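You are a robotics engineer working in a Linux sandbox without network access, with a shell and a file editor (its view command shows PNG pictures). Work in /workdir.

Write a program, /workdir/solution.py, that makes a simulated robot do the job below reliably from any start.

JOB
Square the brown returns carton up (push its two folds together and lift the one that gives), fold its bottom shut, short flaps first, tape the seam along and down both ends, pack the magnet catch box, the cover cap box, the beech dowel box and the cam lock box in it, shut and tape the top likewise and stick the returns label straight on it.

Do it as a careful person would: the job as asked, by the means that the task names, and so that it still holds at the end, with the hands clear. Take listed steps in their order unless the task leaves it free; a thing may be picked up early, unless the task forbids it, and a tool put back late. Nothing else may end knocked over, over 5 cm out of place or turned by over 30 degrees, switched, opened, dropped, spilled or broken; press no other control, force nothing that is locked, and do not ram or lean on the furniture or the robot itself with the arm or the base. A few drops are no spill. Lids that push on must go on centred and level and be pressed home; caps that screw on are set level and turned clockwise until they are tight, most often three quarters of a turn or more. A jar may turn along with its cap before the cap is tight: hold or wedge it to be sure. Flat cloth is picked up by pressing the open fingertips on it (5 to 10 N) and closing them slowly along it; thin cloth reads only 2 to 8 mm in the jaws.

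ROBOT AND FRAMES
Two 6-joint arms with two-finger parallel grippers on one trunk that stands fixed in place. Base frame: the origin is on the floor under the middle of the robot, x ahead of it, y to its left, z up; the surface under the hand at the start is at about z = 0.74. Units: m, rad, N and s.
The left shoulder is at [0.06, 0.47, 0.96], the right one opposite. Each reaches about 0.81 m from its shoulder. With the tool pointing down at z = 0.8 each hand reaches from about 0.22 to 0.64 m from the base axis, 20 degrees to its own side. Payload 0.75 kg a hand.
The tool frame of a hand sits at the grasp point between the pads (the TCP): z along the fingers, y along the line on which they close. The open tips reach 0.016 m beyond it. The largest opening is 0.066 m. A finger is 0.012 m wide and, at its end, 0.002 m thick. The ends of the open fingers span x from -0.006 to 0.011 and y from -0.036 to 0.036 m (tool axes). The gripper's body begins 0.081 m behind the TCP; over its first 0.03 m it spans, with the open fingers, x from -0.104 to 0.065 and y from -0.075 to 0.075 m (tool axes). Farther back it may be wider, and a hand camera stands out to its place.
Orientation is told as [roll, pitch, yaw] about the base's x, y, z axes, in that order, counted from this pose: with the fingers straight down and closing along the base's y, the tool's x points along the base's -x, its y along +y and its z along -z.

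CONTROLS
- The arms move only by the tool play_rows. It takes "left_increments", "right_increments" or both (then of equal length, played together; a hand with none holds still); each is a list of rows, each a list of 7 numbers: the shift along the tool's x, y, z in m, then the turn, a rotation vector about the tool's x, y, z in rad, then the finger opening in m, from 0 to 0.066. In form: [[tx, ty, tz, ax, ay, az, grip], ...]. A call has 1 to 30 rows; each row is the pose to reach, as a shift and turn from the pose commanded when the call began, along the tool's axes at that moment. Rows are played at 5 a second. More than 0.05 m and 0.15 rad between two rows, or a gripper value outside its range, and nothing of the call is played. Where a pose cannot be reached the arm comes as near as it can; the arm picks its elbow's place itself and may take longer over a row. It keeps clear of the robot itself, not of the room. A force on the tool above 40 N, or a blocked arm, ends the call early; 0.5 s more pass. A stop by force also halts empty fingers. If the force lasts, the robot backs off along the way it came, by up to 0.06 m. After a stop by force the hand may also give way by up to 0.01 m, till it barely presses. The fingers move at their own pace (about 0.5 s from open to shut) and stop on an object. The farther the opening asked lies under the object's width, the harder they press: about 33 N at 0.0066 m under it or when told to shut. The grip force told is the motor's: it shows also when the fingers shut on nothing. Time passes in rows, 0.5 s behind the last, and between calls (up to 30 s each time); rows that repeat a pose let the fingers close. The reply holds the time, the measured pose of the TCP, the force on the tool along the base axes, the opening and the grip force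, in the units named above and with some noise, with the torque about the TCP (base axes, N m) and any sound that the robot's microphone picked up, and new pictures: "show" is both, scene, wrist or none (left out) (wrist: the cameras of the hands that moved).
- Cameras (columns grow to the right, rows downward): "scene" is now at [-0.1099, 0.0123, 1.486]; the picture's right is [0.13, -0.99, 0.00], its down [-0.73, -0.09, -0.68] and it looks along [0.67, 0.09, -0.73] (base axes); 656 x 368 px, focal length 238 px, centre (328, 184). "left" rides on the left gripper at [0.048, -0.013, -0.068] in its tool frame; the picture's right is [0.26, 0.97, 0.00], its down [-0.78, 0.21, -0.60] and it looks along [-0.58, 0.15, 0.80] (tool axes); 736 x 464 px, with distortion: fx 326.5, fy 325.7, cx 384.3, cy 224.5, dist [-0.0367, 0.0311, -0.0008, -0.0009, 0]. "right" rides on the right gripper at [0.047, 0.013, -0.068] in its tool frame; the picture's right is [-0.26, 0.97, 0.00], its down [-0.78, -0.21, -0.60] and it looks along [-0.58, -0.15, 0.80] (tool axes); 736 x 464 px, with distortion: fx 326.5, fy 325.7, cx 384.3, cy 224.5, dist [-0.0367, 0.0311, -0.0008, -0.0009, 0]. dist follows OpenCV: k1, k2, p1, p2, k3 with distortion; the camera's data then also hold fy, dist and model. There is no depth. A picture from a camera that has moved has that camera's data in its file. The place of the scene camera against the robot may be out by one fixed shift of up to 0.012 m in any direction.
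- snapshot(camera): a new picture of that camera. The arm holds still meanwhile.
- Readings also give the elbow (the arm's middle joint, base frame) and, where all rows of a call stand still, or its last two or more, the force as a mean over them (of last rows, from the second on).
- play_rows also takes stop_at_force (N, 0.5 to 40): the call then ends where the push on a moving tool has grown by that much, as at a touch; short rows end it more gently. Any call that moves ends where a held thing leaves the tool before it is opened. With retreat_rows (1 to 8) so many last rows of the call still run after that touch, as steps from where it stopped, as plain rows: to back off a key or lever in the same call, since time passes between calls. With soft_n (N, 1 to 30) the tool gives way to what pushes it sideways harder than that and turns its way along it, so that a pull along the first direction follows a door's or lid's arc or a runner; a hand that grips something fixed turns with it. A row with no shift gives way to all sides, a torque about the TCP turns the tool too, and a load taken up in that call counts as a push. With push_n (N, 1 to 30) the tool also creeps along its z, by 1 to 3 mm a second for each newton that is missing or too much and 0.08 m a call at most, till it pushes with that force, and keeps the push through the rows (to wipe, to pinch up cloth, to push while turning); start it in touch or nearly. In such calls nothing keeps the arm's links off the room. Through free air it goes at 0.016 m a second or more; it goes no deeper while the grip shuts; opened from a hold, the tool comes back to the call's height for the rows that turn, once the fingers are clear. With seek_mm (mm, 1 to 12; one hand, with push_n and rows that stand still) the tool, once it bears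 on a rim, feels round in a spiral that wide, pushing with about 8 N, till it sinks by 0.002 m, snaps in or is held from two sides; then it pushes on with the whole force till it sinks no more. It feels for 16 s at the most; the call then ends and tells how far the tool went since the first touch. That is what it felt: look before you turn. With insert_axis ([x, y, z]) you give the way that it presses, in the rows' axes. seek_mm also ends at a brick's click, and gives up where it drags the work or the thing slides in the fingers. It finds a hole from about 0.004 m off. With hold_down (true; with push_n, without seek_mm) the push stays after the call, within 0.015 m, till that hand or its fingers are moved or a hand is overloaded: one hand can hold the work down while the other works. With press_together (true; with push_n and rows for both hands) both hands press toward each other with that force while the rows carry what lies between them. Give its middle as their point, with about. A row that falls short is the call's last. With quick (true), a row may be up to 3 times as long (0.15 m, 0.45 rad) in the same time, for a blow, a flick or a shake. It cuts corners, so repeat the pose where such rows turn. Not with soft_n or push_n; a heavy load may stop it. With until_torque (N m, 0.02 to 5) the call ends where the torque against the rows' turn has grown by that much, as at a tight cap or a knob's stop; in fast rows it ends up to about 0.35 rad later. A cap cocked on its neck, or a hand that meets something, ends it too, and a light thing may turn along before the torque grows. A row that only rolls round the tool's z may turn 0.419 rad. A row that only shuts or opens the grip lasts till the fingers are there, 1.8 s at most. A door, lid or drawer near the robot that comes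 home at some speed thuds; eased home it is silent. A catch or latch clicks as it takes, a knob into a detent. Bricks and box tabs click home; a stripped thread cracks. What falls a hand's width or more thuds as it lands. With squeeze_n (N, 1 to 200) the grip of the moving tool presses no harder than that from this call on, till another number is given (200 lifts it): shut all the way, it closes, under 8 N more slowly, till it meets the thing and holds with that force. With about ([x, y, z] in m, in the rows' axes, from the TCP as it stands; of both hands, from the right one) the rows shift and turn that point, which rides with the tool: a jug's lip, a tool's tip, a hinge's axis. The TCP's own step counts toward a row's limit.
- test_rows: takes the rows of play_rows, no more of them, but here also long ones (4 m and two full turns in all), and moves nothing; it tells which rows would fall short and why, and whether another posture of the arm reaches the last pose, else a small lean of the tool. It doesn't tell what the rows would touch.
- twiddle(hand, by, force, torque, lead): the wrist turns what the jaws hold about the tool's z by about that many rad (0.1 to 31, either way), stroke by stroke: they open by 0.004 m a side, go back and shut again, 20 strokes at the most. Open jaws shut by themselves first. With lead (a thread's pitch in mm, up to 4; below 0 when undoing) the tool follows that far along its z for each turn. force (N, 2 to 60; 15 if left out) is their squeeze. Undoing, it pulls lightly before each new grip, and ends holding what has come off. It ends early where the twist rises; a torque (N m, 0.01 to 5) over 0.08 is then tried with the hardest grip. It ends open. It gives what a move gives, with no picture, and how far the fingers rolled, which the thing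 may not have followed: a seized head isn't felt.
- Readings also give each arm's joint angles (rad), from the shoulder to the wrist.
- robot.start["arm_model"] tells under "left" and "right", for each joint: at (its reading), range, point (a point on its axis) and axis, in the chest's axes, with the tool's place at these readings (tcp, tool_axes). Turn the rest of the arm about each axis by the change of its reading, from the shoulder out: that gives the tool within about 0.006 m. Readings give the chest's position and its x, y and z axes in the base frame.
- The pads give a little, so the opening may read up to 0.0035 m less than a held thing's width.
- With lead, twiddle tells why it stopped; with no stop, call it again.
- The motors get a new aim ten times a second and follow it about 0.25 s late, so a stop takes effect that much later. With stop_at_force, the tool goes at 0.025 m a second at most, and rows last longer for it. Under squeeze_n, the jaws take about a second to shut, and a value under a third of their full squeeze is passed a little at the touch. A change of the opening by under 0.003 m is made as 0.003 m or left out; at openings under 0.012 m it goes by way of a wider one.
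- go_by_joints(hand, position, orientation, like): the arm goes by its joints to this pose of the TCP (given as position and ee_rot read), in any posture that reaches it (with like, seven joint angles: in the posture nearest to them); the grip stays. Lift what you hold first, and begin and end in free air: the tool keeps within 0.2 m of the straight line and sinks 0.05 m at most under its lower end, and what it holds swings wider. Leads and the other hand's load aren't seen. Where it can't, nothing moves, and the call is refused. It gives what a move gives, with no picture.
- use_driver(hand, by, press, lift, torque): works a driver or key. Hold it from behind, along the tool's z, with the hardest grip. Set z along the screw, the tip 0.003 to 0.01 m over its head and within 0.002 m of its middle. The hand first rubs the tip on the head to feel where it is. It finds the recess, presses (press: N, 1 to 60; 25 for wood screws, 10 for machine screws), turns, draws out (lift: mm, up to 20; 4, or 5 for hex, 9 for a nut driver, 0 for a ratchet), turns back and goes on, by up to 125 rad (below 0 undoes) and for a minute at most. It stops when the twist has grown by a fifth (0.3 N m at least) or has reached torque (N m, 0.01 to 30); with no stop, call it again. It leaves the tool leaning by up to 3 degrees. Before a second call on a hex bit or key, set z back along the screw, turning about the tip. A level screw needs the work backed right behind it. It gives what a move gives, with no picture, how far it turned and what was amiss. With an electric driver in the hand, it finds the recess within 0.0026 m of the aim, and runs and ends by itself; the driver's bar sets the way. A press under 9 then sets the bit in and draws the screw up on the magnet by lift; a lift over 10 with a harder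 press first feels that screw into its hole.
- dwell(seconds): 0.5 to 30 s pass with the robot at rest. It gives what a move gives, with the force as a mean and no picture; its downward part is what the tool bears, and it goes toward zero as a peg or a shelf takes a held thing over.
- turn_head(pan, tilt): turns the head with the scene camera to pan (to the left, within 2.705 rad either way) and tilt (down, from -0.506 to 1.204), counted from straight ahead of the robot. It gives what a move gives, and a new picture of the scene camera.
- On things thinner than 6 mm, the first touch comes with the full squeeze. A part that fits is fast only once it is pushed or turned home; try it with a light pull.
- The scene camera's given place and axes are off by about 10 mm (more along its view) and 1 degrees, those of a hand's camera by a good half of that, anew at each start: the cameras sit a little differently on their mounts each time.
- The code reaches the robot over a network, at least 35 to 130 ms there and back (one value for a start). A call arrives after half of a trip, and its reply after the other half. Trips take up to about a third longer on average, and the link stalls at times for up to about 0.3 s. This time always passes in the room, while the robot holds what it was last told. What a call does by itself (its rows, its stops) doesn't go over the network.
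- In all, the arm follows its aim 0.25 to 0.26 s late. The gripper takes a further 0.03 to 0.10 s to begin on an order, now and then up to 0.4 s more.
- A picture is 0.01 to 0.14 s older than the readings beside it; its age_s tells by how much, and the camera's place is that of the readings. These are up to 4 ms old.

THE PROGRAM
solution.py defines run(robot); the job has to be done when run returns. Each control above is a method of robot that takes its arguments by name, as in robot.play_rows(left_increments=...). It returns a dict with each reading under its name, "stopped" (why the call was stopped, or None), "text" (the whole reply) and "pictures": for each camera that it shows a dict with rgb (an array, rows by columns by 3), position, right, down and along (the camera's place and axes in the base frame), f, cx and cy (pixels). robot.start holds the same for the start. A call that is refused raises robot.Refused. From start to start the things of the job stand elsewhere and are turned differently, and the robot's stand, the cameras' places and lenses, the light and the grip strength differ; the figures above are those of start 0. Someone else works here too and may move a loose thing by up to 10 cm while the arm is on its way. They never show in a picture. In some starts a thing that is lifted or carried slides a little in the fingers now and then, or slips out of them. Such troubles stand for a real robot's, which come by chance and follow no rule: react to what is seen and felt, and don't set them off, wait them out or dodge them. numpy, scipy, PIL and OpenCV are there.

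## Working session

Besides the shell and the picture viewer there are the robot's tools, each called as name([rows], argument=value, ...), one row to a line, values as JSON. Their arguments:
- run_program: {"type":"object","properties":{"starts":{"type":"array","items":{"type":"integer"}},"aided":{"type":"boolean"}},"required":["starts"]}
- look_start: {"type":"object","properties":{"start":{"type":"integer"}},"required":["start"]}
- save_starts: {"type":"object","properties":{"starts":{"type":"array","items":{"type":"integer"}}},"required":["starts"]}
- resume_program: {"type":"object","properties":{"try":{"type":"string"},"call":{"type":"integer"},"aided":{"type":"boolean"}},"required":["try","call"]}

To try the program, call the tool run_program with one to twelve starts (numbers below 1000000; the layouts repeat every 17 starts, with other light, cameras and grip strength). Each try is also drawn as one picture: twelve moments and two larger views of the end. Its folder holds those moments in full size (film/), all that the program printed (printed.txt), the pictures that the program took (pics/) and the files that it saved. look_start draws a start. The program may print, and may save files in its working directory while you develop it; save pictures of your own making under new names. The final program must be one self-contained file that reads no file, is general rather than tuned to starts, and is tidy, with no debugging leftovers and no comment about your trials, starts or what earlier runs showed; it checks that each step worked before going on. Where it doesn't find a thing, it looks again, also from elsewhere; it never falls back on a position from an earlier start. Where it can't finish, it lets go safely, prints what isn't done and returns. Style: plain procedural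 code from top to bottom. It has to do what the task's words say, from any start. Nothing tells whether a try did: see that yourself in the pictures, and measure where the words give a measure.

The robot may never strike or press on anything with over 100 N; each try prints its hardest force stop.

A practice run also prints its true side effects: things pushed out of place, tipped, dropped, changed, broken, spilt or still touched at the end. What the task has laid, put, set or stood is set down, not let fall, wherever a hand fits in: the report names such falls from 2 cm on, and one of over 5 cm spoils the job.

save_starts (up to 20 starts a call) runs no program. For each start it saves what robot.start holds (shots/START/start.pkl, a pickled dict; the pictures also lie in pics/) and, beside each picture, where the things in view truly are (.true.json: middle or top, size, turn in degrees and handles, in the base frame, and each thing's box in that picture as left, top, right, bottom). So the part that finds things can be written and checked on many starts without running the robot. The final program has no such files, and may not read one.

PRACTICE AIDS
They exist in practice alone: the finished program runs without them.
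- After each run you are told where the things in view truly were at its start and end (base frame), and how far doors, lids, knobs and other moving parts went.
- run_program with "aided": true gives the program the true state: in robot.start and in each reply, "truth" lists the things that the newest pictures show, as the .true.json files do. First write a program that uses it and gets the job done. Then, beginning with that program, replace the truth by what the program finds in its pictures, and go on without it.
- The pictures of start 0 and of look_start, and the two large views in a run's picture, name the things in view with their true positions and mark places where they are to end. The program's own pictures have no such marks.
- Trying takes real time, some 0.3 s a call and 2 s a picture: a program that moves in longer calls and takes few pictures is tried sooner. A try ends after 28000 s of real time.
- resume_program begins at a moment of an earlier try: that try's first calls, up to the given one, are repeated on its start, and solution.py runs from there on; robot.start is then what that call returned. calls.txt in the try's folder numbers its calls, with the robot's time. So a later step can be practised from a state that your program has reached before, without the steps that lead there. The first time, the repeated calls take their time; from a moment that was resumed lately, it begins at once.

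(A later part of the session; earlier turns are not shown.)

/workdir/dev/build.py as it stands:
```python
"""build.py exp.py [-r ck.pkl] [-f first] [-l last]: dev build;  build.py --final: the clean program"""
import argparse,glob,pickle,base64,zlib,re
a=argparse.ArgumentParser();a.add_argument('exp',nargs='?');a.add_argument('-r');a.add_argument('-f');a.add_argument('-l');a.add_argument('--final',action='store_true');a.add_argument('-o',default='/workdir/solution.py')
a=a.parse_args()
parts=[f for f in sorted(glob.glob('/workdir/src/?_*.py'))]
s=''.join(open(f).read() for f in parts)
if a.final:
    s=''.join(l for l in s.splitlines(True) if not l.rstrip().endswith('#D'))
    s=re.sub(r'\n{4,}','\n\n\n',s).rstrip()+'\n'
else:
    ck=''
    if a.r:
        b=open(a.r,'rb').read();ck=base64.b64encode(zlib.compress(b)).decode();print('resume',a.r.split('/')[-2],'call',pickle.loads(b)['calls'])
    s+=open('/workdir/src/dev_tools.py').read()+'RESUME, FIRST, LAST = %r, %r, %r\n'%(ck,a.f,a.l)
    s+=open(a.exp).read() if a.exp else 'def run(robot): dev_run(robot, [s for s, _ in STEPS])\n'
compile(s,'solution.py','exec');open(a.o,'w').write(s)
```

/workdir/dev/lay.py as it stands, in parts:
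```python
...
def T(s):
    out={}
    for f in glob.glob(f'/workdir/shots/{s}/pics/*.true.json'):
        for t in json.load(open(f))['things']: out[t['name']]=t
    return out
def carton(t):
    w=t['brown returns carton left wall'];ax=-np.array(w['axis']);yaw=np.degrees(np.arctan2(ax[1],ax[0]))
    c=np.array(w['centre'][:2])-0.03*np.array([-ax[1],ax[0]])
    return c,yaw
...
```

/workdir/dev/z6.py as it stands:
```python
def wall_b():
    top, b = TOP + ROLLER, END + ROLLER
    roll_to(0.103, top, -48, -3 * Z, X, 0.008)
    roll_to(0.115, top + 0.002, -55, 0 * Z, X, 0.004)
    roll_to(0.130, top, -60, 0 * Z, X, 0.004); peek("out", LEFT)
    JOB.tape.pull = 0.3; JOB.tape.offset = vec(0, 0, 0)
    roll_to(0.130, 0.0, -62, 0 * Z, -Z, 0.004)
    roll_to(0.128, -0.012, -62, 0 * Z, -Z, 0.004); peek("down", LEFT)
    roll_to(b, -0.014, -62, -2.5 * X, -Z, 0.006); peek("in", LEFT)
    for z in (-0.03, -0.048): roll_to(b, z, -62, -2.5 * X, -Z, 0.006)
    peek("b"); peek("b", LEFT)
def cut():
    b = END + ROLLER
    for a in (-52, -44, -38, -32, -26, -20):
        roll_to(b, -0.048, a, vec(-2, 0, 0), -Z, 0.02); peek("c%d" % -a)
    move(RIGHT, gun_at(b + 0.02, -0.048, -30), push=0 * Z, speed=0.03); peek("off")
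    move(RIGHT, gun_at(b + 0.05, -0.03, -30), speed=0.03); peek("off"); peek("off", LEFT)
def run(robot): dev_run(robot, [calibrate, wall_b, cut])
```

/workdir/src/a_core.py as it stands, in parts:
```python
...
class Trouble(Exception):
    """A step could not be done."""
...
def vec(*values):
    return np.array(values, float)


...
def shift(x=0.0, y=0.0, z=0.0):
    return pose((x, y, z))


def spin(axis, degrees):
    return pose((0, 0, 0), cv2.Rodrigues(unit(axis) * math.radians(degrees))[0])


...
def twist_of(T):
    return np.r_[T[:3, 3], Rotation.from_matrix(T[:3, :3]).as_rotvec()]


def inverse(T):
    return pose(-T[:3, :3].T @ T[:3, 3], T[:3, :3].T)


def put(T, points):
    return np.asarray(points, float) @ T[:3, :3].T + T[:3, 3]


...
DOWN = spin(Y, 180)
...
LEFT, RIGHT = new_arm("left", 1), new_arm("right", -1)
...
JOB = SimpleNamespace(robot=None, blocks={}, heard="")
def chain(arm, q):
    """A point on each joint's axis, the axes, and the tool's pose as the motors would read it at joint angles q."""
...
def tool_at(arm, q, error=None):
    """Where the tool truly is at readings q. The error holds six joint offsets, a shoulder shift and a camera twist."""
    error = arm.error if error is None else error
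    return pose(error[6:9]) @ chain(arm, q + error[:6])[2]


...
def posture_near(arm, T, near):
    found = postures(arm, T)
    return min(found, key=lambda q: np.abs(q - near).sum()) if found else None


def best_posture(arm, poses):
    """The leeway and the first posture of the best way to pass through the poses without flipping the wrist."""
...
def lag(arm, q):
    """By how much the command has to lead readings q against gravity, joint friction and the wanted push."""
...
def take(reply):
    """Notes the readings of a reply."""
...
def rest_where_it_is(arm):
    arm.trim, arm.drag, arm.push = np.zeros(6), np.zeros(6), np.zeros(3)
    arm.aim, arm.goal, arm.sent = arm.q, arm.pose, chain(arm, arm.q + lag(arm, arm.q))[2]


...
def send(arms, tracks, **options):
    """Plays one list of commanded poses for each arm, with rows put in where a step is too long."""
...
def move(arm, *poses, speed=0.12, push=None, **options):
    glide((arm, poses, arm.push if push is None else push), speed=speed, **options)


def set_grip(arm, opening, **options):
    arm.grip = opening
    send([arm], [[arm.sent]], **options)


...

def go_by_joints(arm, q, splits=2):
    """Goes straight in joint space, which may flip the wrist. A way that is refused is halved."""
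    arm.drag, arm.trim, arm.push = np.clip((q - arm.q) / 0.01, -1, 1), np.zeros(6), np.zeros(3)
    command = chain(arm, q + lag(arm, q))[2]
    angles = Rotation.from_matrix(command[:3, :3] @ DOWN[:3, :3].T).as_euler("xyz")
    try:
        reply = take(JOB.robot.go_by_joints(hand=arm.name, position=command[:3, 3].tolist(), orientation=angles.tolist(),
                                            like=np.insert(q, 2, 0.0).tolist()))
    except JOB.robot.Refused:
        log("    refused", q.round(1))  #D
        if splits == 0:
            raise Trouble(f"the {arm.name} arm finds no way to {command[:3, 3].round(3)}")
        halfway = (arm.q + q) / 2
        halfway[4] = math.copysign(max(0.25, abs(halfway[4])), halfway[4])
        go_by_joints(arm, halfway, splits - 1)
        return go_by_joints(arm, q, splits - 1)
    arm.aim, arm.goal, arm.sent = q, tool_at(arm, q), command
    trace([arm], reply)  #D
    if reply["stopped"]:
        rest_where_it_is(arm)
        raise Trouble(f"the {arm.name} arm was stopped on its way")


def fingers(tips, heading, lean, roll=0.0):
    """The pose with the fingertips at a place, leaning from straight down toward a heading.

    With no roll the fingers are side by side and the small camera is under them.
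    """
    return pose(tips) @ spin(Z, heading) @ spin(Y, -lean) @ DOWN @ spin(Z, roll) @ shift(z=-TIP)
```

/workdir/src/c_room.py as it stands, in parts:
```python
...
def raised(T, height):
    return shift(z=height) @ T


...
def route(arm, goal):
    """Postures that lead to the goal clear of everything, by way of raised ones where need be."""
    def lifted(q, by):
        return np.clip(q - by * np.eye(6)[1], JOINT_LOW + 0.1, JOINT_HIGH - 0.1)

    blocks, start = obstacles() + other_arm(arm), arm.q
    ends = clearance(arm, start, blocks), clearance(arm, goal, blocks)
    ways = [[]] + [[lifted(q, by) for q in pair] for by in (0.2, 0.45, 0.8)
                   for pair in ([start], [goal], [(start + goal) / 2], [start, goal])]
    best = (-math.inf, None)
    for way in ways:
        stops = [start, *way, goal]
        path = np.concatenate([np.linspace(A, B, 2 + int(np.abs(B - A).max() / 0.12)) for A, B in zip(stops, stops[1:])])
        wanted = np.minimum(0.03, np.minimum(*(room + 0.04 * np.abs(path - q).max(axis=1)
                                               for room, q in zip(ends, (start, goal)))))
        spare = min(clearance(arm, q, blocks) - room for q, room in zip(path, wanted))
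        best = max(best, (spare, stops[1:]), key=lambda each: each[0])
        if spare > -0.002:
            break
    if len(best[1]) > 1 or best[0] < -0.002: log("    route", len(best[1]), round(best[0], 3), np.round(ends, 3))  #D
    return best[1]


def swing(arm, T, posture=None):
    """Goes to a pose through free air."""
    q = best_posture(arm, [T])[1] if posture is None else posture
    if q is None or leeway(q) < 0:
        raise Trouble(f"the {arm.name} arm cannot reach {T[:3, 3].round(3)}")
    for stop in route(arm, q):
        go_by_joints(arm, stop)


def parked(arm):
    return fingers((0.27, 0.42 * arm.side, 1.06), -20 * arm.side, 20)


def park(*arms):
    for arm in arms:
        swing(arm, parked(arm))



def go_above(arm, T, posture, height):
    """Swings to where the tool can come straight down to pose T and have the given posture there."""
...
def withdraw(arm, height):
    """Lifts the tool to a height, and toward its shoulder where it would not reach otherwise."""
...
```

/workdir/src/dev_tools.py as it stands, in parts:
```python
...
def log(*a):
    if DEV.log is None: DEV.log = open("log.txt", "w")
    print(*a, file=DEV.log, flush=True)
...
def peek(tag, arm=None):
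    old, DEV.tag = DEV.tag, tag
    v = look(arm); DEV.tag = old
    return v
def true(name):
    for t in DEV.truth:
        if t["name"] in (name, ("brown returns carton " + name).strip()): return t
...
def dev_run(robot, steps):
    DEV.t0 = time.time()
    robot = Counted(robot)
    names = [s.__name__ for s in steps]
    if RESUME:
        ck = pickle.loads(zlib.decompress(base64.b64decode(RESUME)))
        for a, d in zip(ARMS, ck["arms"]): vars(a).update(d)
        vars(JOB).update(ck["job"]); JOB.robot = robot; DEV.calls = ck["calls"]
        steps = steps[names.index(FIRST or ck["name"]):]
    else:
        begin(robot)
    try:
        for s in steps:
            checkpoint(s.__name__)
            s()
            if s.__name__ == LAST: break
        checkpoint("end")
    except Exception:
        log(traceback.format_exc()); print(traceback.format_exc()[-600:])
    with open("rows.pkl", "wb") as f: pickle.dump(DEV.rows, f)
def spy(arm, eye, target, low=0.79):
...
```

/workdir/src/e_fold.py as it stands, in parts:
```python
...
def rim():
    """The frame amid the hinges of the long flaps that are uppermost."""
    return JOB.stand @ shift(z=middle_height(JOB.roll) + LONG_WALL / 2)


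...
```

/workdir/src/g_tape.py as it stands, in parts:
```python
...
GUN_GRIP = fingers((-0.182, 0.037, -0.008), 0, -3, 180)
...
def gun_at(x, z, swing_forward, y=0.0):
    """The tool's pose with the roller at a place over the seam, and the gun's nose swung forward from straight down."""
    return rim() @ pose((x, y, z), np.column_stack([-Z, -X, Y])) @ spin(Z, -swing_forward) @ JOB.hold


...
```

```bash
cd /workdir && dev/lg 053 wall_b 140 | grep -v "^    [0-9]\|None heard"
```

```text
== wall_b call 246 t=0 real 0
  R [103 0 14] off [-0.4 0.0 -2.5] pull 0.5 aside -0.8 w21.6 e5 15 
  R [115 0 16] off [2.9 0.7 0.0] pull 0.6 aside -0.8 w21.6 e5 -21 
  R [130 0 14] off [-2.3 -0.6 1.7] pull -0.3 aside -1.0 w21.6 e5 -23 
  v001l_out t=363 
  R [130 0 0] off [-0.5 1.2 0.4] pull 0.3 aside -0.8 w21.6 e5 -8 
  R [128 0 -12] off [-0.1 0.4 -1.6] pull 0.4 aside -1.1 w21.6 e5 -13 
  v002l_down t=366 
  R [121 0 -14] off [1.0 1.1 -3.4] pull -0.0 aside -1.2 w21.6 e5 -36  rip
  v003l_in t=366 
  R [121 0 -30] off [0.6 -1.0 8.9] pull -1.1 aside -1.5 w21.6 e5 -32 
  R [121 0 -30] off [1.2 -0.5 -5.1] pull 1.6 aside -1.3 w21.6 e5 -31 
  R [121 0 -48] off [0.2 -0.6 2.8] pull 0.1 aside -1.2 w21.6 e5 -29  rip
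  v004s_b t=370 K[0.388 -0.055 0.866] x[-0.70 0.72 0.00] z[0.00 0.00 -1.00] phi=88.1 bb=90 fb=90 ft=3 lb=93
  v005l_b t=370 
== cut call 260 t=370 real 30
  R [121 0 -48] off [0.3 0.0 -6.7] pull 0.9 aside -1.0 w21.6 e5 -24 
  v006s_c52 t=371 K[0.388 -0.055 0.866] x[-0.70 0.72 0.00] z[-0.00 0.00 -1.00] phi=88.1 bb=90 fb=90 ft=3 lb=93
  R [121 0 -48] off [0.3 -0.2 -0.4] pull -1.1 aside -1.0 w21.6 e5 -32 
  v007s_c44 t=373 K[0.388 -0.055 0.866] x[-0.70 0.72 -0.00] z[0.00 -0.00 -1.00] phi=88.1 bb=90 fb=90 ft=3 lb=93
  R [121 0 -48] off [1.6 -1.1 1.7] pull -1.2 aside -0.9 w21.6 e5 -38 snap
  v008s_c38 t=374 K[0.388 -0.055 0.866] x[-0.70 0.72 -0.00] z[0.00 -0.00 -1.00] phi=88.1 bb=90 fb=90 ft=3 lb=93
  R [121 0 -48] off [3.2 1.2 0.2] pull -0.7 aside -0.7 w21.8 e5 -36 
  v009s_c32 t=375 K[0.388 -0.055 0.866] x[-0.70 0.72 0.00] z[-0.00 0.00 -1.00] phi=88.1 bb=90 fb=90 ft=3 lb=93
  R [121 0 -48] off [4.5 -1.3 5.6] pull -0.6 aside -1.0 w21.8 e5 -32 
  v010s_c26 t=376 K[0.388 -0.055 0.866] x[-0.70 0.72 0.00] z[-0.00 0.00 -1.00] phi=88.1 bb=90 fb=90 ft=3 lb=93
  R [121 0 -48] off [8.6 -0.4 8.4] pull 1.1 aside -0.7 w21.8 e5 -30 
  v011s_c20 t=378 K[0.388 -0.055 0.866] x[-0.70 0.72 -0.00] z[0.00 -0.00 -1.00] phi=88.1 bb=90 fb=90 ft=3 lb=93
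  v012s_off t=380 K[0.388 -0.055 0.866] x[-0.70 0.72 0.00] z[-0.00 0.00 -1.00] phi=88.1 bb=90 fb=90 ft=3 lb=93
  v013s_off t=382 K[0.388 -0.055 0.866] x[-0.70 0.72 -0.00] z[0.00 -0.00 -1.00] phi=88.1 bb=90 fb=90 ft=3 lb=93
  v014l_off t=382 
== end call 277 t=382 real 66
```

```bash
cd /workdir; python3 dev/mont.py runs/053_start3/v008s_c38.pkl runs/053_start3/v013s_off.pkl -c 2 -s 3 -k 200 70 440 220 -o dev/v2.png
```

```text
(no output)
```

View /workdir/dev/v2.png

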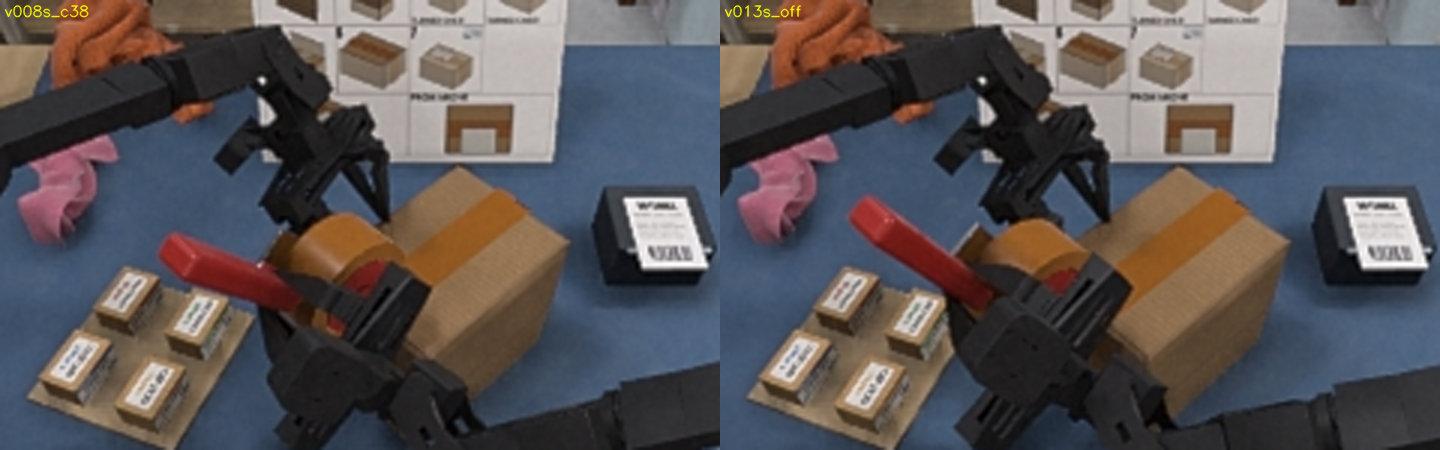

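```bash
cd /workdir && cat > dev/z7.py <<'EOF'
def put_back():
    move(LEFT, *[LEFT.goal] * 2, push=0 * Z); move(LEFT, raised(LEFT.goal, 0.04), speed=0.05); withdraw(LEFT, 1.05); park(LEFT)
    move(RIGHT, gun_at(0.17, 0.05, -30), speed=0.1)
    for twist in (0, 4, -4, 8, -8, 12, -12):
        G = JOB.gun @ shift(-0.182, 0.037) @ spin(Z, twist) @ shift(0.182, -0.037); T = G @ GUN_GRIP
        room, q = best_posture(RIGHT, [raised(T, 0.06), T])
        if room > 0.04: break
    go_above(RIGHT, T, posture_near(RIGHT, T, q), 0.95); move(RIGHT, raised(T, 0.03)); move(RIGHT, T, speed=0.03)
    RIGHT.load, RIGHT.held, RIGHT.point = (0.0, np.zeros(3)), np.zeros((0, 3)), np.zeros(3)
    move(RIGHT, T); set_grip(RIGHT, 0.05); move(RIGHT, raised(T, 0.08)); park(RIGHT); peek("back"); log(true("red tape gun"))
def inspect():
    R = rim()
    spy(LEFT, put(R, (0.26, 0, 0.06)), put(R, (0.11, 0, -0.03))); peek("B", LEFT); park(LEFT)
    spy(RIGHT, put(R, (-0.24, 0.03, 0.08)), put(R, (-0.11, 0, -0.03))); peek("A", RIGHT); park(RIGHT)
def run(robot): dev_run(robot, [calibrate, put_back, inspect])
EOF
python3 dev/build.py dev/z7.py -r runs/053_start3/ck_end.pkl -f put_back
```

```text
resume 053_start3 call 277
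```

resume_program(try="053_start3", call=277, aided=true)

```text
start 3: the program ran to its end; ended at 392 s after 10 calls; force stops 0; side effects: returns gun is still touched; picture: runs/054_start3/film.png
truly, at the start (base frame, m): brown returns carton middle [0.41, 0.005, 0.742], turned -90.0 degrees; magnet catch box middle [0.447, 0.315, 0.767], turned 159.0 degrees; brown returns carton inside top [0.365, 0.005, 0.818], turned -90.0 degrees; cover cap box middle [0.35, 0.353, 0.767], turned 159.0 degrees; beech dowel box middle [0.412, 0.225, 0.767], turned 159.0 degrees; cam lock box middle [0.315, 0.263, 0.767], turned 159.0 degrees; returns label middle [0.514, -0.335, 0.815], turned -90.0 degrees; returns board middle [0.381, 0.289, 0.744], turned 159.0 degrees; brown returns carton back bottom flap middle [0.321, -0.145, 0.751], turned to 0.0 degrees (shut 90.0, open 0.0); brown returns carton front bottom flap middle [0.321, 0.005, 0.742], turned to 0.0 degrees (shut 90.0, open 0.0); brown returns carton back wall middle [0.41, -0.145, 0.751], turned to 178.0 degrees (shut 90.0, open 0.0); brown returns carton left bottom flap middle [0.325, 0.035, 0.748], turned to 0.0 degrees (shut 90.0, open 0.0); brown returns carton left wall middle [0.41, 0.035, 0.748], turned to 2.0 degrees (shut 90.0, open 0.0); brown returns carton back top flap middle [0.499, -0.145, 0.751], turned to 0.0 degrees (shut 90.0, open 0.0); brown returns carton front top flap middle [0.499, 0.005, 0.742], turned to 0.0 degrees (shut 90.0, open 0.0); brown returns carton left top flap middle [0.495, 0.035, 0.748], turned to 0.0 degrees (shut 90.0, open 0.0)
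truly, at the end (base frame, m): brown returns carton middle [0.331, -0.106, 0.866], turned -46.0 degrees; magnet catch box middle [0.447, 0.315, 0.767], turned 159.0 degrees; brown returns carton inside top [0.386, -0.053, 0.911], turned -46.0 degrees; cover cap box middle [0.35, 0.353, 0.767], turned 159.0 degrees; beech dowel box middle [0.412, 0.225, 0.767], turned 159.0 degrees; cam lock box middle [0.315, 0.263, 0.767], turned 159.0 degrees; returns label middle [0.514, -0.335, 0.815], turned -90.0 degrees; red tape gun middle [0.351, 0.049, 1.148], turned 146.0 degrees; brown returns carton left bottom flap middle [0.339, -0.006, 0.911], turned to 93.0 degrees (shut 90.0, open 0.0); brown returns carton back bottom flap middle [0.417, -0.029, 0.917], turned to 90.4 degrees (shut 90.0, open 0.0); brown returns carton front bottom flap middle [0.359, -0.079, 0.917], turned to 90.4 degrees (shut 90.0, open 0.0); brown returns carton left wall middle [0.314, 0.022, 0.866], turned to 88.1 degrees (shut 90.0, open 0.0); brown returns carton back wall middle [0.445, -0.002, 0.866], turned to 91.9 degrees (shut 90.0, open 0.0); returns board middle [0.381, 0.289, 0.744], turned 159.0 degrees; brown returns carton left top flap middle [0.314, 0.022, 0.782], turned to 0.0 degrees (shut 90.0, open 0.0); brown returns carton front top flap middle [0.332, -0.105, 0.778], turned to 1.7 degrees (shut 90.0, open 0.0)
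truly, parts that move: brown returns carton back bottom flap turns from 90 (shut) to 0 (open) degrees: 0 at the start, 0 to 90.5 on the way, 90.4 at the end; brown returns carton front bottom flap turns from 90 (shut) to 0 (open) degrees: 0 at the start, 0 to 90.4 on the way, 90.4 at the end; brown returns carton back wall turns from 90 (shut) to 0 (open) degrees: 178 at the start, 91.9 to 178 on the way, 91.9 at the end; brown returns carton left bottom flap turns from 90 (shut) to 0 (open) degrees: 0 at the start, 0 to 93 on the way, 93 at the end; brown returns carton left wall turns from 90 (shut) to 0 (open) degrees: 2 at the start, 2 to 88.1 on the way, 88.1 at the end; brown returns carton back top flap turns from 90 (shut) to 0 (open) degrees: 0 at the start, 0 to 0 on the way, 0 at the end; brown returns carton front top flap turns from 90 (shut) to 0 (open) degrees: 0 at the start, 0 to 2.9 on the way, 1.7 at the end; brown returns carton left top flap turns from 90 (shut) to 0 (open) degrees: 0 at the start, 0 to 0 on the way, 0 at the end
t(arm, posture), posture)
    ~~~~~^^^^^^^^^^^^^^^^^^^^^^^^^^^^^^^^^^^^^
  File "solution.py", line 701, in swing
    go_by_joints(arm, stop)
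    ~~~~~~~~~~~~^^^^^^^^^^^
  File "solution.py", line 310, in go_by_joints
    go_by_joints(arm, halfway, splits - 1)
    ~~~~~~~~~~~~^^^^^^^^^^^^^^^^^^^^^^^^^^
  File "solution.py", line 311, in go_by_joints
    return go_by_joints(arm, q, splits - 1)
  File "solution.py", line 307, in go_by_joints
    raise Trouble(f"the {arm.name} arm finds no way to {command[:3, 3].round(3)}")
<run_path>.Trouble: the right arm finds no way to [ 0.449 -0.081  1.129]
```

```bash
cd /workdir && dev/lg 054 put_back 240 | grep -v "^    [0-9]\|None heard"; python3 dev/mont.py runs/054_start3/v00[23]*.pkl -c 2
```

```text
== put_back call 277 t=0 real 0
    route 2 0.013 [0.055 0.098]
    refused [-0.1  0.   1.9  0.   1.2  3. ]
    refused [0.7 0.1 1.7 0.7 0.2 0.6]
    refused [0.7 0.1 1.7 0.7 0.2 0.6]
Traceback (most recent call last):
  File "solution.py", line 302, in go_by_joints
    reply = take(JOB.robot.go_by_joints(hand=arm.name, position=command[:3, 3].tolist(), orientation=angles.tolist(),
                 ~~~~~~~~~~~~~~~~~~~~~~^^^^^^^^^^^^^^^^^^^^^^^^^^^^^^^^^^^^^^^^^^^^^^^^^^^^^^^^^^^^^^^^^^^^^^^^^^^^^^
  File "solution.py", line 930, in call
    r = a(**kw)
Refused: it found no way there; nothing moved

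During handling of the above exception, another exception occurred:

Traceback (most recent call last):
  File "solution.py", line 302, in go_by_joints
    reply = take(JOB.robot.go_by_joints(hand=arm.name, position=command[:3, 3].tolist(), orientation=angles.tolist(),
                 ~~~~~~~~~~~~~~~~~~~~~~^^^^^^^^^^^^^^^^^^^^^^^^^^^^^^^^^^^^^^^^^^^^^^^^^^^^^^^^^^^^^^^^^^^^^^^^^^^^^^
  File "solution.py", line 930, in call
    r = a(**kw)
Refused: it found no way there; nothing moved

During handling of the above exception, another exception occurred:

Traceback (most recent call last):
  File "solution.py", line 302, in go_by_joints
    reply = take(JOB.robot.go_by_joints(hand=arm.name, position=command[:3, 3].tolist(), orientation=angles.tolist(),
                 ~~~~~~~~~~~~~~~~~~~~~~^^^^^^^^^^^^^^^^^^^^^^^^^^^^^^^^^^^^^^^^^^^^^^^^^^^^^^^^^^^^^^^^^^^^^^^^^^^^^^
  File "solution.py", line 930, in call
    r = a(**kw)
Refused: it found no way there; nothing moved

During handling of the above exception, another exception occurred:

Traceback (most recent call last):
  File "solution.py", line 1006, in dev_run
    s()
    ~^^
  File "solution.py", line 1040, in put_back
    go_above(RIGHT, T, posture_near(RIGHT, T, q), 0.95); move(RIGHT, raised(T, 0.03)); move(RIGHT, T, speed=0.03)
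    ~~~~~~~~^^^^^^^^^^^^^^^^^^^^^^^^^^^^^^^^^^^^^^^^^^^
  File "solution.py", line 721, in go_above
    swing(arm, tool_at(arm, posture), posture)
    ~~~~~^^^^^^^^^^^^^^^^^^^^^^^^^^^^^^^^^^^^^
  File "solution.py", line 701, in swing
    go_by_joints(arm, stop)
    ~~~~~~~~~~~~^^^^^^^^^^^
  File "solution.py", line 310, in go_by_joints
    go_by_joints(arm, halfway, splits - 1)
    ~~~~~~~~~~~~^^^^^^^^^^^^^^^^^^^^^^^^^^
  File "solution.py", line 311, in go_by_joints
    return go_by_joints(arm, q, splits - 1)
  File "solution.py", line 307, in go_by_joints
    raise Trouble(f"the {arm.name} arm finds no way to {command[:3, 3].round(3)}")
<run_path>.Trouble: the right arm finds no way to [ 0.449 -0.081  1.129]
Traceback (most recent call last):
  File "/workdir/dev/mont.py", line 22, in <module>
    a=a.parse_args();mont(a.files,a.c,a.s,a.o,a.f,a.k)
                     ~~~~^^^^^^^^^^^^^^^^^^^^^^^^^^^^^
  File "/workdir/dev/mont.py", line 9, in mont
    im=load(f).copy()
       ~~~~^^^
  File "/workdir/dev/mont.py", line 4, in load
    if f.endswith('.pkl'): return pickle.load(open(f,'rb'))['pic']['rgb']
                                              ~~~~^^^^^^^^
FileNotFoundError: [Errno 2] No such file or directory: 'runs/054_start3/v00[23]*.pkl'
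```

```bash
cd /workdir && dev/lg 054 put_back 200 | grep "^    [0-9r]" | tail -9; grep -h -B1 -A1 "refused \[" runs/04*/log.txt | cut -c1-170 | head -40; tail -12 runs/054_start3/calls.txt | cut -c1-250
```

```text
    r = a(**kw)
    return self._answer()
    reply = take(JOB.robot.go_by_joints(hand=arm.name, position=command[:3, 3].tolist(), orientation=angles.tolist(),
    r = a(**kw)
    return self._answer()
    return go_by_joints(arm, q, splits - 1)
    raise Trouble(f"the {arm.name} arm finds no way to {command[:3, 3].round(3)}")
0.1866901413231999 [ 0.68237956 -0.07791144  1.95320966 -0.13186302 -0.14243675  2.94437883]
    refused [ 0.7 -0.1  2.  -0.1 -0.1  2.9]
    196 r p[0.505 -0.333 1.044] e[0.1 -0.1 -5.0] r[0.0 0.8 -0.1] f[2 1 -1] w21.6 q[0.3 -0.1 1.9 -0.0 0.6 1.4]
    refused [ 0.7 -0.1  2.  -0.1 -0.1  2.9]
    198 r p[0.504 -0.233 1.079] e[-1.1 -1.5 0.3] r[0.3 0.4 -0.2] f[-1 -1 0] w21.6 q[0.5 -0.1 1.9 -0.1 0.3 2.2]
--
    188 r p[0.383 -0.487 1.074] e[0.9 0.2 -1.0] r[0.0 0.3 0.2] f[7 0 -1] w21.6 q[-0.1 -0.2 1.7 0.0 1.5 3.0]
    refused [ 0.4  0.1  2.  -0.7 -0.7  0.8]
    189 r p[0.566 -0.418 1.085] e[-1.6 1.9 0.8] r[-0.2 -0.2 0.2] f[-0 1 -1] w21.6 q[0.2 -0.1 1.8 -0.3 0.4 1.9]
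    refused [ 0.4  0.1  2.  -0.7 -0.7  0.8]
    190 r p[0.588 -0.300 1.137] e[-1.4 0.2 1.7] r[-0.2 0.1 -0.0] f[-0 0 0] w21.6 q[0.3 -0.0 1.9 -0.5 -0.2 1.4]
--
    195 r p[0.385 -0.487 1.074] e[1.0 -0.4 -1.3] r[-0.0 0.3 0.1] f[6 -0 -1] w21.6 q[-0.1 -0.2 1.7 0.0 1.5 3.0]
    refused [ 0.4  0.1  2.  -0.7 -0.7  0.8]
    196 r p[0.566 -0.419 1.083] e[-1.5 1.5 0.1] r[-0.3 0.2 -0.1] f[-1 1 -1] w21.6 q[0.2 -0.1 1.8 -0.4 0.4 1.9]
    refused [ 0.4  0.1  2.  -0.7 -0.7  0.8]
    197 r p[0.588 -0.301 1.136] e[-1.1 -0.7 2.2] r[-0.0 0.1 0.0] f[0 1 -1] w21.6 q[0.3 -0.0 1.9 -0.5 -0.2 1.4]
273 380.1 s play_rows
274 380.2 s snapshot
275 382.0 s play_rows
276 382.0 s snapshot
277 382.1 s snapshot
278 383.1 s play_rows
279 384.7 s play_rows
280 385.7 s play_rows
281 388.1 s go_by_joints
282 389.5 s play_rows
283 390.5 s go_by_joints
284 392.3 s go_by_joints
```

```bash
cd /workdir && python3 - <<'EOF'
import re
s=open('src/a_core.py').read()
a=s.index('def go_by_joints'); b=s.index('def fingers(')
s=s[:a]+'''def joint_path(stops, step):
    """Postures by way of the stops. The two roll joints stand still while the wrist is nearly straight."""
    way = [stops[0]]
    for start, goal in zip(stops, stops[1:]):
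        first, last = (np.r_[q[:4], math.copysign(max(abs(q[4]), 0.3), q[4]), q[5]] for q in (start, goal))
        way.append(first)
        if first[4] * last[4] < 0:
            crossing = [first + (last - first) * (first[4] - bend) / (first[4] - last[4])
                        for bend in np.sign(first[4]) * vec(0.3, -0.3)]
            way += [np.where(np.isin(range(6), (3, 5)), np.mean(crossing, axis=0), q) for q in crossing]
        way += [last, goal]
    return np.concatenate([np.linspace(A, B, 2 + int(np.abs(B - A).max() / step))[1:] for A, B in zip(way, way[1:])])


def follow(arm, stops):
    """Goes by way of postures, which may flip the wrist."""
    path = joint_path([arm.aim, *stops], 0.015)
    arm.trim, arm.push = np.zeros(6), np.zeros(3)
    tools = [chain(arm, q)[2] for q in path]
    commands, last = [], chain(arm, arm.aim)[2]
    for k, q in enumerate(path):
        following = min(k + 1, len(path) - 1)
        step = twist_of(inverse(last) @ tools[following])
        if following == k or max(np.linalg.norm(step[:3]) / 0.045, np.linalg.norm(step[3:]) / 0.135,
                                 np.abs(path[following] - arm.aim).max() / 0.18) > 1:
            arm.drag = np.clip(arm.drag + (q - arm.aim) / 0.0015, -1, 1)
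            arm.aim, last = q, tools[k]
            commands.append(chain(arm, q + lag(arm, q))[2])
    arm.goal = tool_at(arm, arm.aim)
    send([arm], [commands])
    if np.abs(arm.q - arm.aim).max() > 0.25:
        log("    WRONG BRANCH", arm.q.round(2), arm.aim.round(2))  #D
        go_by_joints(arm, arm.aim)


def go_by_joints(arm, q):
    """Lets the robot find its own way to a posture, after which the commanded pose is known exactly."""
    command = chain(arm, q + lag(arm, q))[2]
    angles = Rotation.from_matrix(command[:3, :3] @ DOWN[:3, :3].T).as_euler("xyz")
    try:
        reply = take(JOB.robot.go_by_joints(hand=arm.name, position=command[:3, 3].tolist(), orientation=angles.tolist(),
                                            like=np.insert(q, 2, 0.0).tolist()))
    except JOB.robot.Refused:
        reply = {"stopped": "refused"}
    arm.aim, arm.goal, arm.sent = q, tool_at(arm, q), command
    if reply["stopped"]:
        rest_where_it_is(arm)
        raise Trouble(f"the {arm.name} arm did not get to {command[:3, 3].round(3)}")


'''+s[b:]
open('src/a_core.py','w').write(s)
s=open('src/c_room.py').read()
s=s.replace('''        path = np.concatenate([np.linspace(A, B, 2 + int(np.abs(B - A).max() / 0.12)) for A, B in zip(stops, stops[1:])])
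''','''        path = joint_path(stops, 0.12)
''')
s=s.replace('''    for stop in route(arm, q):
        go_by_joints(arm, stop)
''','''    follow(arm, route(arm, q))
''')
s=s.replace('''        swing(arm, parked(arm))

''','''        swing(arm, parked(arm))
        go_by_joints(arm, arm.aim)
''')
open('src/c_room.py','w').write(s)
s=open('src/dev_tools.py').read()
s=s.replace('log(traceback.format_exc()); print(traceback.format_exc()[-600:])','tb = traceback.format_exc().strip().split("\\n"); log("FAILED", tb[-1], [l.split(", ", 1)[1] for l in tb if l.startswith("  File")][-6:]); print("FAILED", tb[-1])')
open('src/dev_tools.py','w').write(s)
EOF
python3 dev/build.py dev/z7.py -r runs/053_start3/ck_end.pkl -f put_back
```

```text
resume 053_start3 call 277
```

resume_program(try="053_start3", call=277, aided=true)

```text
start 3: the program ran to its end; ended at 430 s after 24 calls; force stops 0; side effects: none; picture: runs/055_start3/film.png
truly, at the start (base frame, m): brown returns carton middle [0.41, 0.005, 0.742], turned -90.0 degrees; magnet catch box middle [0.447, 0.315, 0.767], turned 159.0 degrees; brown returns carton inside top [0.365, 0.005, 0.818], turned -90.0 degrees; cover cap box middle [0.35, 0.353, 0.767], turned 159.0 degrees; beech dowel box middle [0.412, 0.225, 0.767], turned 159.0 degrees; cam lock box middle [0.315, 0.263, 0.767], turned 159.0 degrees; returns label middle [0.514, -0.335, 0.815], turned -90.0 degrees; returns board middle [0.381, 0.289, 0.744], turned 159.0 degrees; brown returns carton back bottom flap middle [0.321, -0.145, 0.751], turned to 0.0 degrees (shut 90.0, open 0.0); brown returns carton front bottom flap middle [0.321, 0.005, 0.742], turned to 0.0 degrees (shut 90.0, open 0.0); brown returns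 carton back wall middle [0.41, -0.145, 0.751], turned to 178.0 degrees (shut 90.0, open 0.0); brown returns carton left bottom flap middle [0.325, 0.035, 0.748], turned to 0.0 degrees (shut 90.0, open 0.0); brown returns carton left wall middle [0.41, 0.035, 0.748], turned to 2.0 degrees (shut 90.0, open 0.0); brown returns carton back top flap middle [0.499, -0.145, 0.751], turned to 0.0 degrees (shut 90.0, open 0.0); brown returns carton front top flap middle [0.499, 0.005, 0.742], turned to 0.0 degrees (shut 90.0, open 0.0); brown returns carton left top flap middle [0.495, 0.035, 0.748], turned to 0.0 degrees (shut 90.0, open 0.0)
truly, at the end (base frame, m): brown returns carton middle [0.332, -0.106, 0.866], turned -46.0 degrees; magnet catch box middle [0.447, 0.315, 0.767], turned 159.0 degrees; brown returns carton inside top [0.387, -0.053, 0.911], turned -46.0 degrees; cover cap box middle [0.35, 0.353, 0.767], turned 159.0 degrees; beech dowel box middle [0.412, 0.225, 0.767], turned 159.0 degrees; cam lock box middle [0.315, 0.263, 0.767], turned 159.0 degrees; returns label middle [0.514, -0.335, 0.815], turned -90.0 degrees; red tape gun middle [0.443, -0.467, 0.769], turned 7.0 degrees; returns board middle [0.381, 0.289, 0.744], turned 159.0 degrees; brown returns carton front bottom flap middle [0.359, -0.08, 0.917], turned to 90.4 degrees (shut 90.0, open 0.0); brown returns carton right wall middle [0.463, -0.131, 0.866], turned to 88.1 degrees (shut 90.0, open 0.0); label feeder middle [0.54, -0.335, 0.777], turned -90.0 degrees; brown returns carton front top flap middle [0.332, -0.106, 0.778], turned to 1.7 degrees (shut 90.0, open 0.0)
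truly, parts that move: brown returns carton back bottom flap turns from 90 (shut) to 0 (open) degrees: 0 at the start, 0 to 90.4 on the way, 90.4 at the end; brown returns carton front bottom flap turns from 90 (shut) to 0 (open) degrees: 0 at the start, 0 to 90.4 on the way, 90.4 at the end; brown returns carton back wall turns from 90 (shut) to 0 (open) degrees: 178 at the start, 91.9 to 178 on the way, 91.9 at the end; brown returns carton left bottom flap turns from 90 (shut) to 0 (open) degrees: 0 at the start, 0 to 93 on the way, 93 at the end; brown returns carton left wall turns from 90 (shut) to 0 (open) degrees: 2 at the start, 2 to 88.1 on the way, 88.1 at the end; brown returns carton back top flap turns from 90 (shut) to 0 (open) degrees: 0 at the start, -0.2 to 0 on the way, -0.2 at the end; brown returns carton front top flap turns from 90 (shut) to 0 (open) degrees: 0 at the start, 0 to 2.9 on the way, 1.7 at the end; brown returns carton left top flap turns from 90 (shut) to 0 (open) degrees: 0 at the start, 0 to 0 on the way, 0 at the end
```

```bash
cd /workdir && dev/lg 055 put_back 200 | grep -v "None heard"; python3 dev/mont.py runs/055_start3/v00[23]*.pkl -c 2
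```

```text
== put_back call 277 t=0 real 0
    278 l p[0.394 0.021 0.920] e[-0.4 -1.0 -1.7] r[-0.2 0.7 -0.0] f[3 -1 9] w65.6 q[0.8 0.6 1.1 0.5 1.2 1.8]
    279 l p[0.395 0.023 0.962] e[0.6 1.0 0.0] r[0.1 -0.1 -0.2] f[-1 1 -5] w66.0 q[0.8 0.6 1.0 0.5 1.3 1.8]
    280 l p[0.397 0.023 1.035] e[2.2 0.9 -1.1] r[0.1 -0.4 0.2] f[-11 10 -6] w66.0 q[0.8 0.6 0.8 0.5 1.6 2.0]
    281 l p[0.268 0.421 1.060] e[-1.7 1.2 0.3] r[0.2 0.1 0.1] f[5 -1 4] w66.0 q[0.2 -0.7 2.2 0.1 1.3 -0.2]
    283 r p[0.236 0.116 1.139] e[2.1 -0.1 -5.0] r[-0.2 0.4 -0.0] f[-1 1 -8] w21.8 q[1.5 0.3 1.6 1.3 -0.8 -1.7]
    route 2 0.017 [0.057 0.098]
    284 r p[0.476 -0.298 0.996] e[70.1 184.4 59.6] r[5.0 -33.8 67.8] f[0 -0 -3] w21.6 q[0.3 0.0 1.8 0.3 0.8 2.0]
    285 r p[0.398 -0.487 0.935] e[-0.4 0.7 0.8] r[-0.3 -0.4 0.2] f[0 1 -2] w21.6 q[-0.1 0.0 1.9 0.0 1.2 3.0]
    286 r p[0.400 -0.488 0.794] e[1.4 -0.4 2.6] r[-0.1 -0.4 -0.1] f[1 0 -1] w21.6 q[-0.1 0.3 2.1 0.0 0.8 3.0]
    287 r p[0.403 -0.488 0.767] e[4.2 -1.0 5.5] r[-0.0 -0.9 -0.1] f[-1 1 2] w21.6 q[-0.1 0.4 2.1 0.0 0.7 3.0]
    288 r p[0.402 -0.488 0.763] e[2.7 -0.9 2.0] r[-0.0 -0.5 -0.1] f[1 -0 2] w21.6 q[-0.1 0.4 2.1 0.0 0.7 3.0]
    289 r p[0.402 -0.488 0.763] e[2.7 -0.9 2.0] r[-0.0 -0.5 -0.1] f[0 -0 -0] w49.6 q[-0.1 0.4 2.1 0.0 0.7 3.0]
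    290 r p[0.401 -0.489 0.840] e[2.2 -1.6 -1.2] r[-0.1 -0.1 -0.1] f[0 0 -5] w49.6 q[-0.1 0.2 2.1 0.0 0.9 3.0]
    291 r p[0.270 -0.421 1.060] e[-0.3 -0.5 -0.2] r[-0.0 0.2 0.1] f[5 1 2] w49.6 q[0.2 -0.7 2.2 0.1 1.3 -0.2]
  v001s_back t=415 K[0.389 -0.054 0.866] x[-0.67 0.74 -0.00] z[0.00 -0.00 -1.00] phi=90.0 bb=90 fb=90 ft=2
{'name': 'red tape gun', 'centre': [0.443, -0.467, 0.769], 'size': [0.307, 0.125, 0.058], 'yaw': 7.0, 'tilt': 0, 'foot_top_z': [0.74, 0.798], 'handles': [[0.352, -0.496, 0.769]]}
== inspect call 293 t=415 real 59
    294 l p[0.259 0.078 0.918] e[-0.6 3.6 -0.5] r[0.1 -0.1 -0.1] f[-3 7 -0] w66.0 q[1.2 0.1 1.9 -0.2 0.7 0.3]
  v002l_B t=418 
    296 l p[0.271 0.420 1.061] e[0.7 0.3 1.2] r[0.4 0.0 -0.5] f[5 -1 4] w66.0 q[0.2 -0.7 2.2 0.1 1.3 -0.2]
    298 r p[0.506 -0.196 0.933] e[0.7 -0.4 -0.8] r[-0.0 -0.3 0.1] f[-11 -5 -2] w49.6 q[0.4 0.7 1.0 0.3 1.5 -1.9]
  v003r_A t=425 
    300 r p[0.270 -0.420 1.060] e[0.4 0.1 -0.3] r[-0.2 0.3 0.2] f[4 2 3] w49.6 q[0.2 -0.7 2.2 0.1 1.3 -0.2]
== end call 301 t=430 real 79
```

View /workdir/dev/v.png

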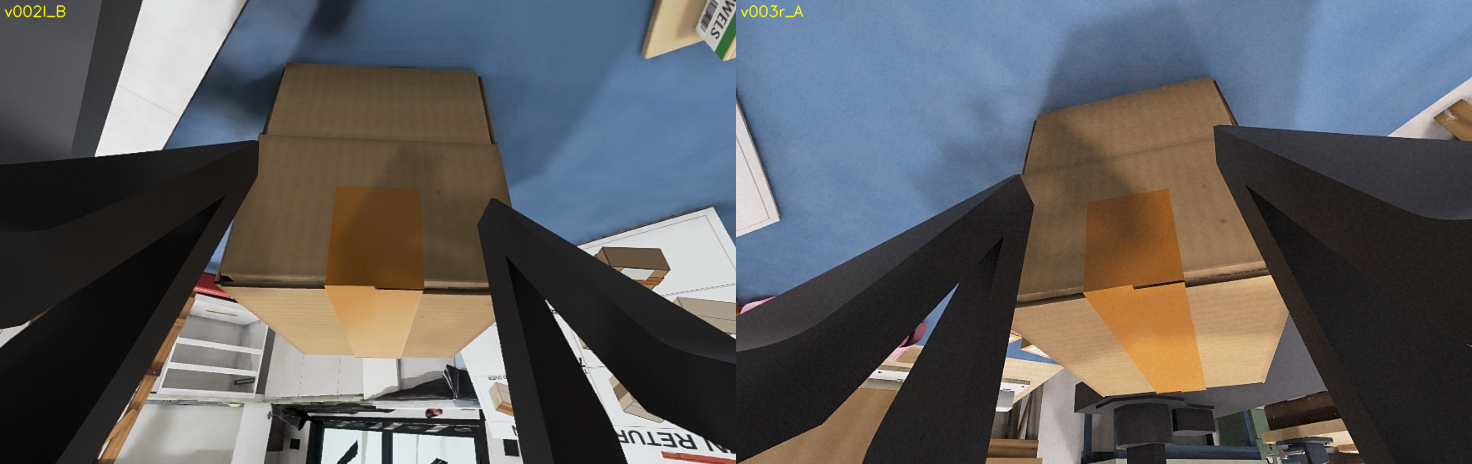

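```bash
cd /workdir
cd dev && cat > t3.py <<'EOF'
from lay import *
for s in range(17):
    t=T(s); c,yaw=carton(t); b=t['returns board']
    row=[]
    for n,v in t.items():
        if n.endswith(' box'):
            d=np.array(v['centre'][:2])-(0.06,0.47); row.append("%.2f/%d"%(np.linalg.norm(d),abs((np.degrees(np.arctan2(d[1],d[0]))-v['yaw']+90)%180-90)))
    print(s,c.round(2),round(yaw),'board',b['centre'][:2],round(b['yaw']),*row,'feeder',t['label feeder']['centre'][:2] if 'label feeder' in t else None)
EOF
python3 t3.py; cd ..; python3 dev/lay.py >/dev/null
```

```text
0 [ 0.39 -0.04] 2 board [0.392, 0.272] -33 0.34/5 0.44/4 0.34/10 0.44/8 feeder None
1 [0.46 0.05] 8 board [0.393, 0.341] -98 0.30/84 0.33/66 0.40/85 0.42/71 feeder None
2 [ 0.43 -0.  ] 2 board [0.416, 0.253] -71 0.35/38 0.43/30 0.41/49 0.49/40 feeder None
3 [0.41 0.01] 0 board [0.381, 0.289] 159 0.42/0 0.31/0 0.43/13 0.33/18 feeder None
4 [ 0.45 -0.05] -1 board [0.455, 0.219] 26 0.49/66 0.54/56 0.40/61 0.46/49 feeder None
5 [ 0.36 -0.01] 27 board [0.355, 0.354] 179 0.35/10 0.25/14 0.38/24 0.29/32 feeder [0.526, -0.318]
6 [ 0.41 -0.04] 28 board [0.54, 0.229] -87 0.47/62 0.53/52 0.56/67 0.61/58 feeder None
7 [0.41 0.06] 0 board [0.508, 0.292] -83 0.42/64 0.47/52 0.50/69 0.55/58 feeder None
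8 [ 0.4  -0.13] -6 board [0.369, 0.17] -44 0.38/7 0.48/5 0.38/7 0.48/5 feeder None
9 [ 0.47 -0.05] -16 board [0.424, 0.214] 90 0.51/53 0.46/63 0.44/45 0.38/57 feeder None
10 [0.46 0.05] 13 board [0.4, 0.329] -13 0.33/19 0.43/14 0.31/2 0.42/1 feeder None
11 [ 0.4  -0.03] -2 board [0.354, 0.226] 71 0.45/65 0.41/78 0.36/58 0.32/75 feeder None
12 [0.44 0.  ] -7 board [0.384, 0.299] 118 0.44/35 0.36/45 0.39/24 0.30/32 feeder None
13 [ 0.43 -0.07] 6 board [0.423, 0.198] -180 0.47/28 0.38/35 0.52/37 0.45/45 feeder None
14 [ 0.44 -0.07] -19 board [0.487, 0.184] -4 0.50/37 0.58/31 0.45/27 0.54/22 feeder None
15 [0.41 0.11] 0 board [0.404, 0.391] 164 0.41/9 0.31/12 0.41/4 0.30/5 feeder None
16 [ 0.42 -0.03] 1 board [0.422, 0.272] -174 0.43/25 0.34/32 0.48/35 0.40/44 feeder None
```

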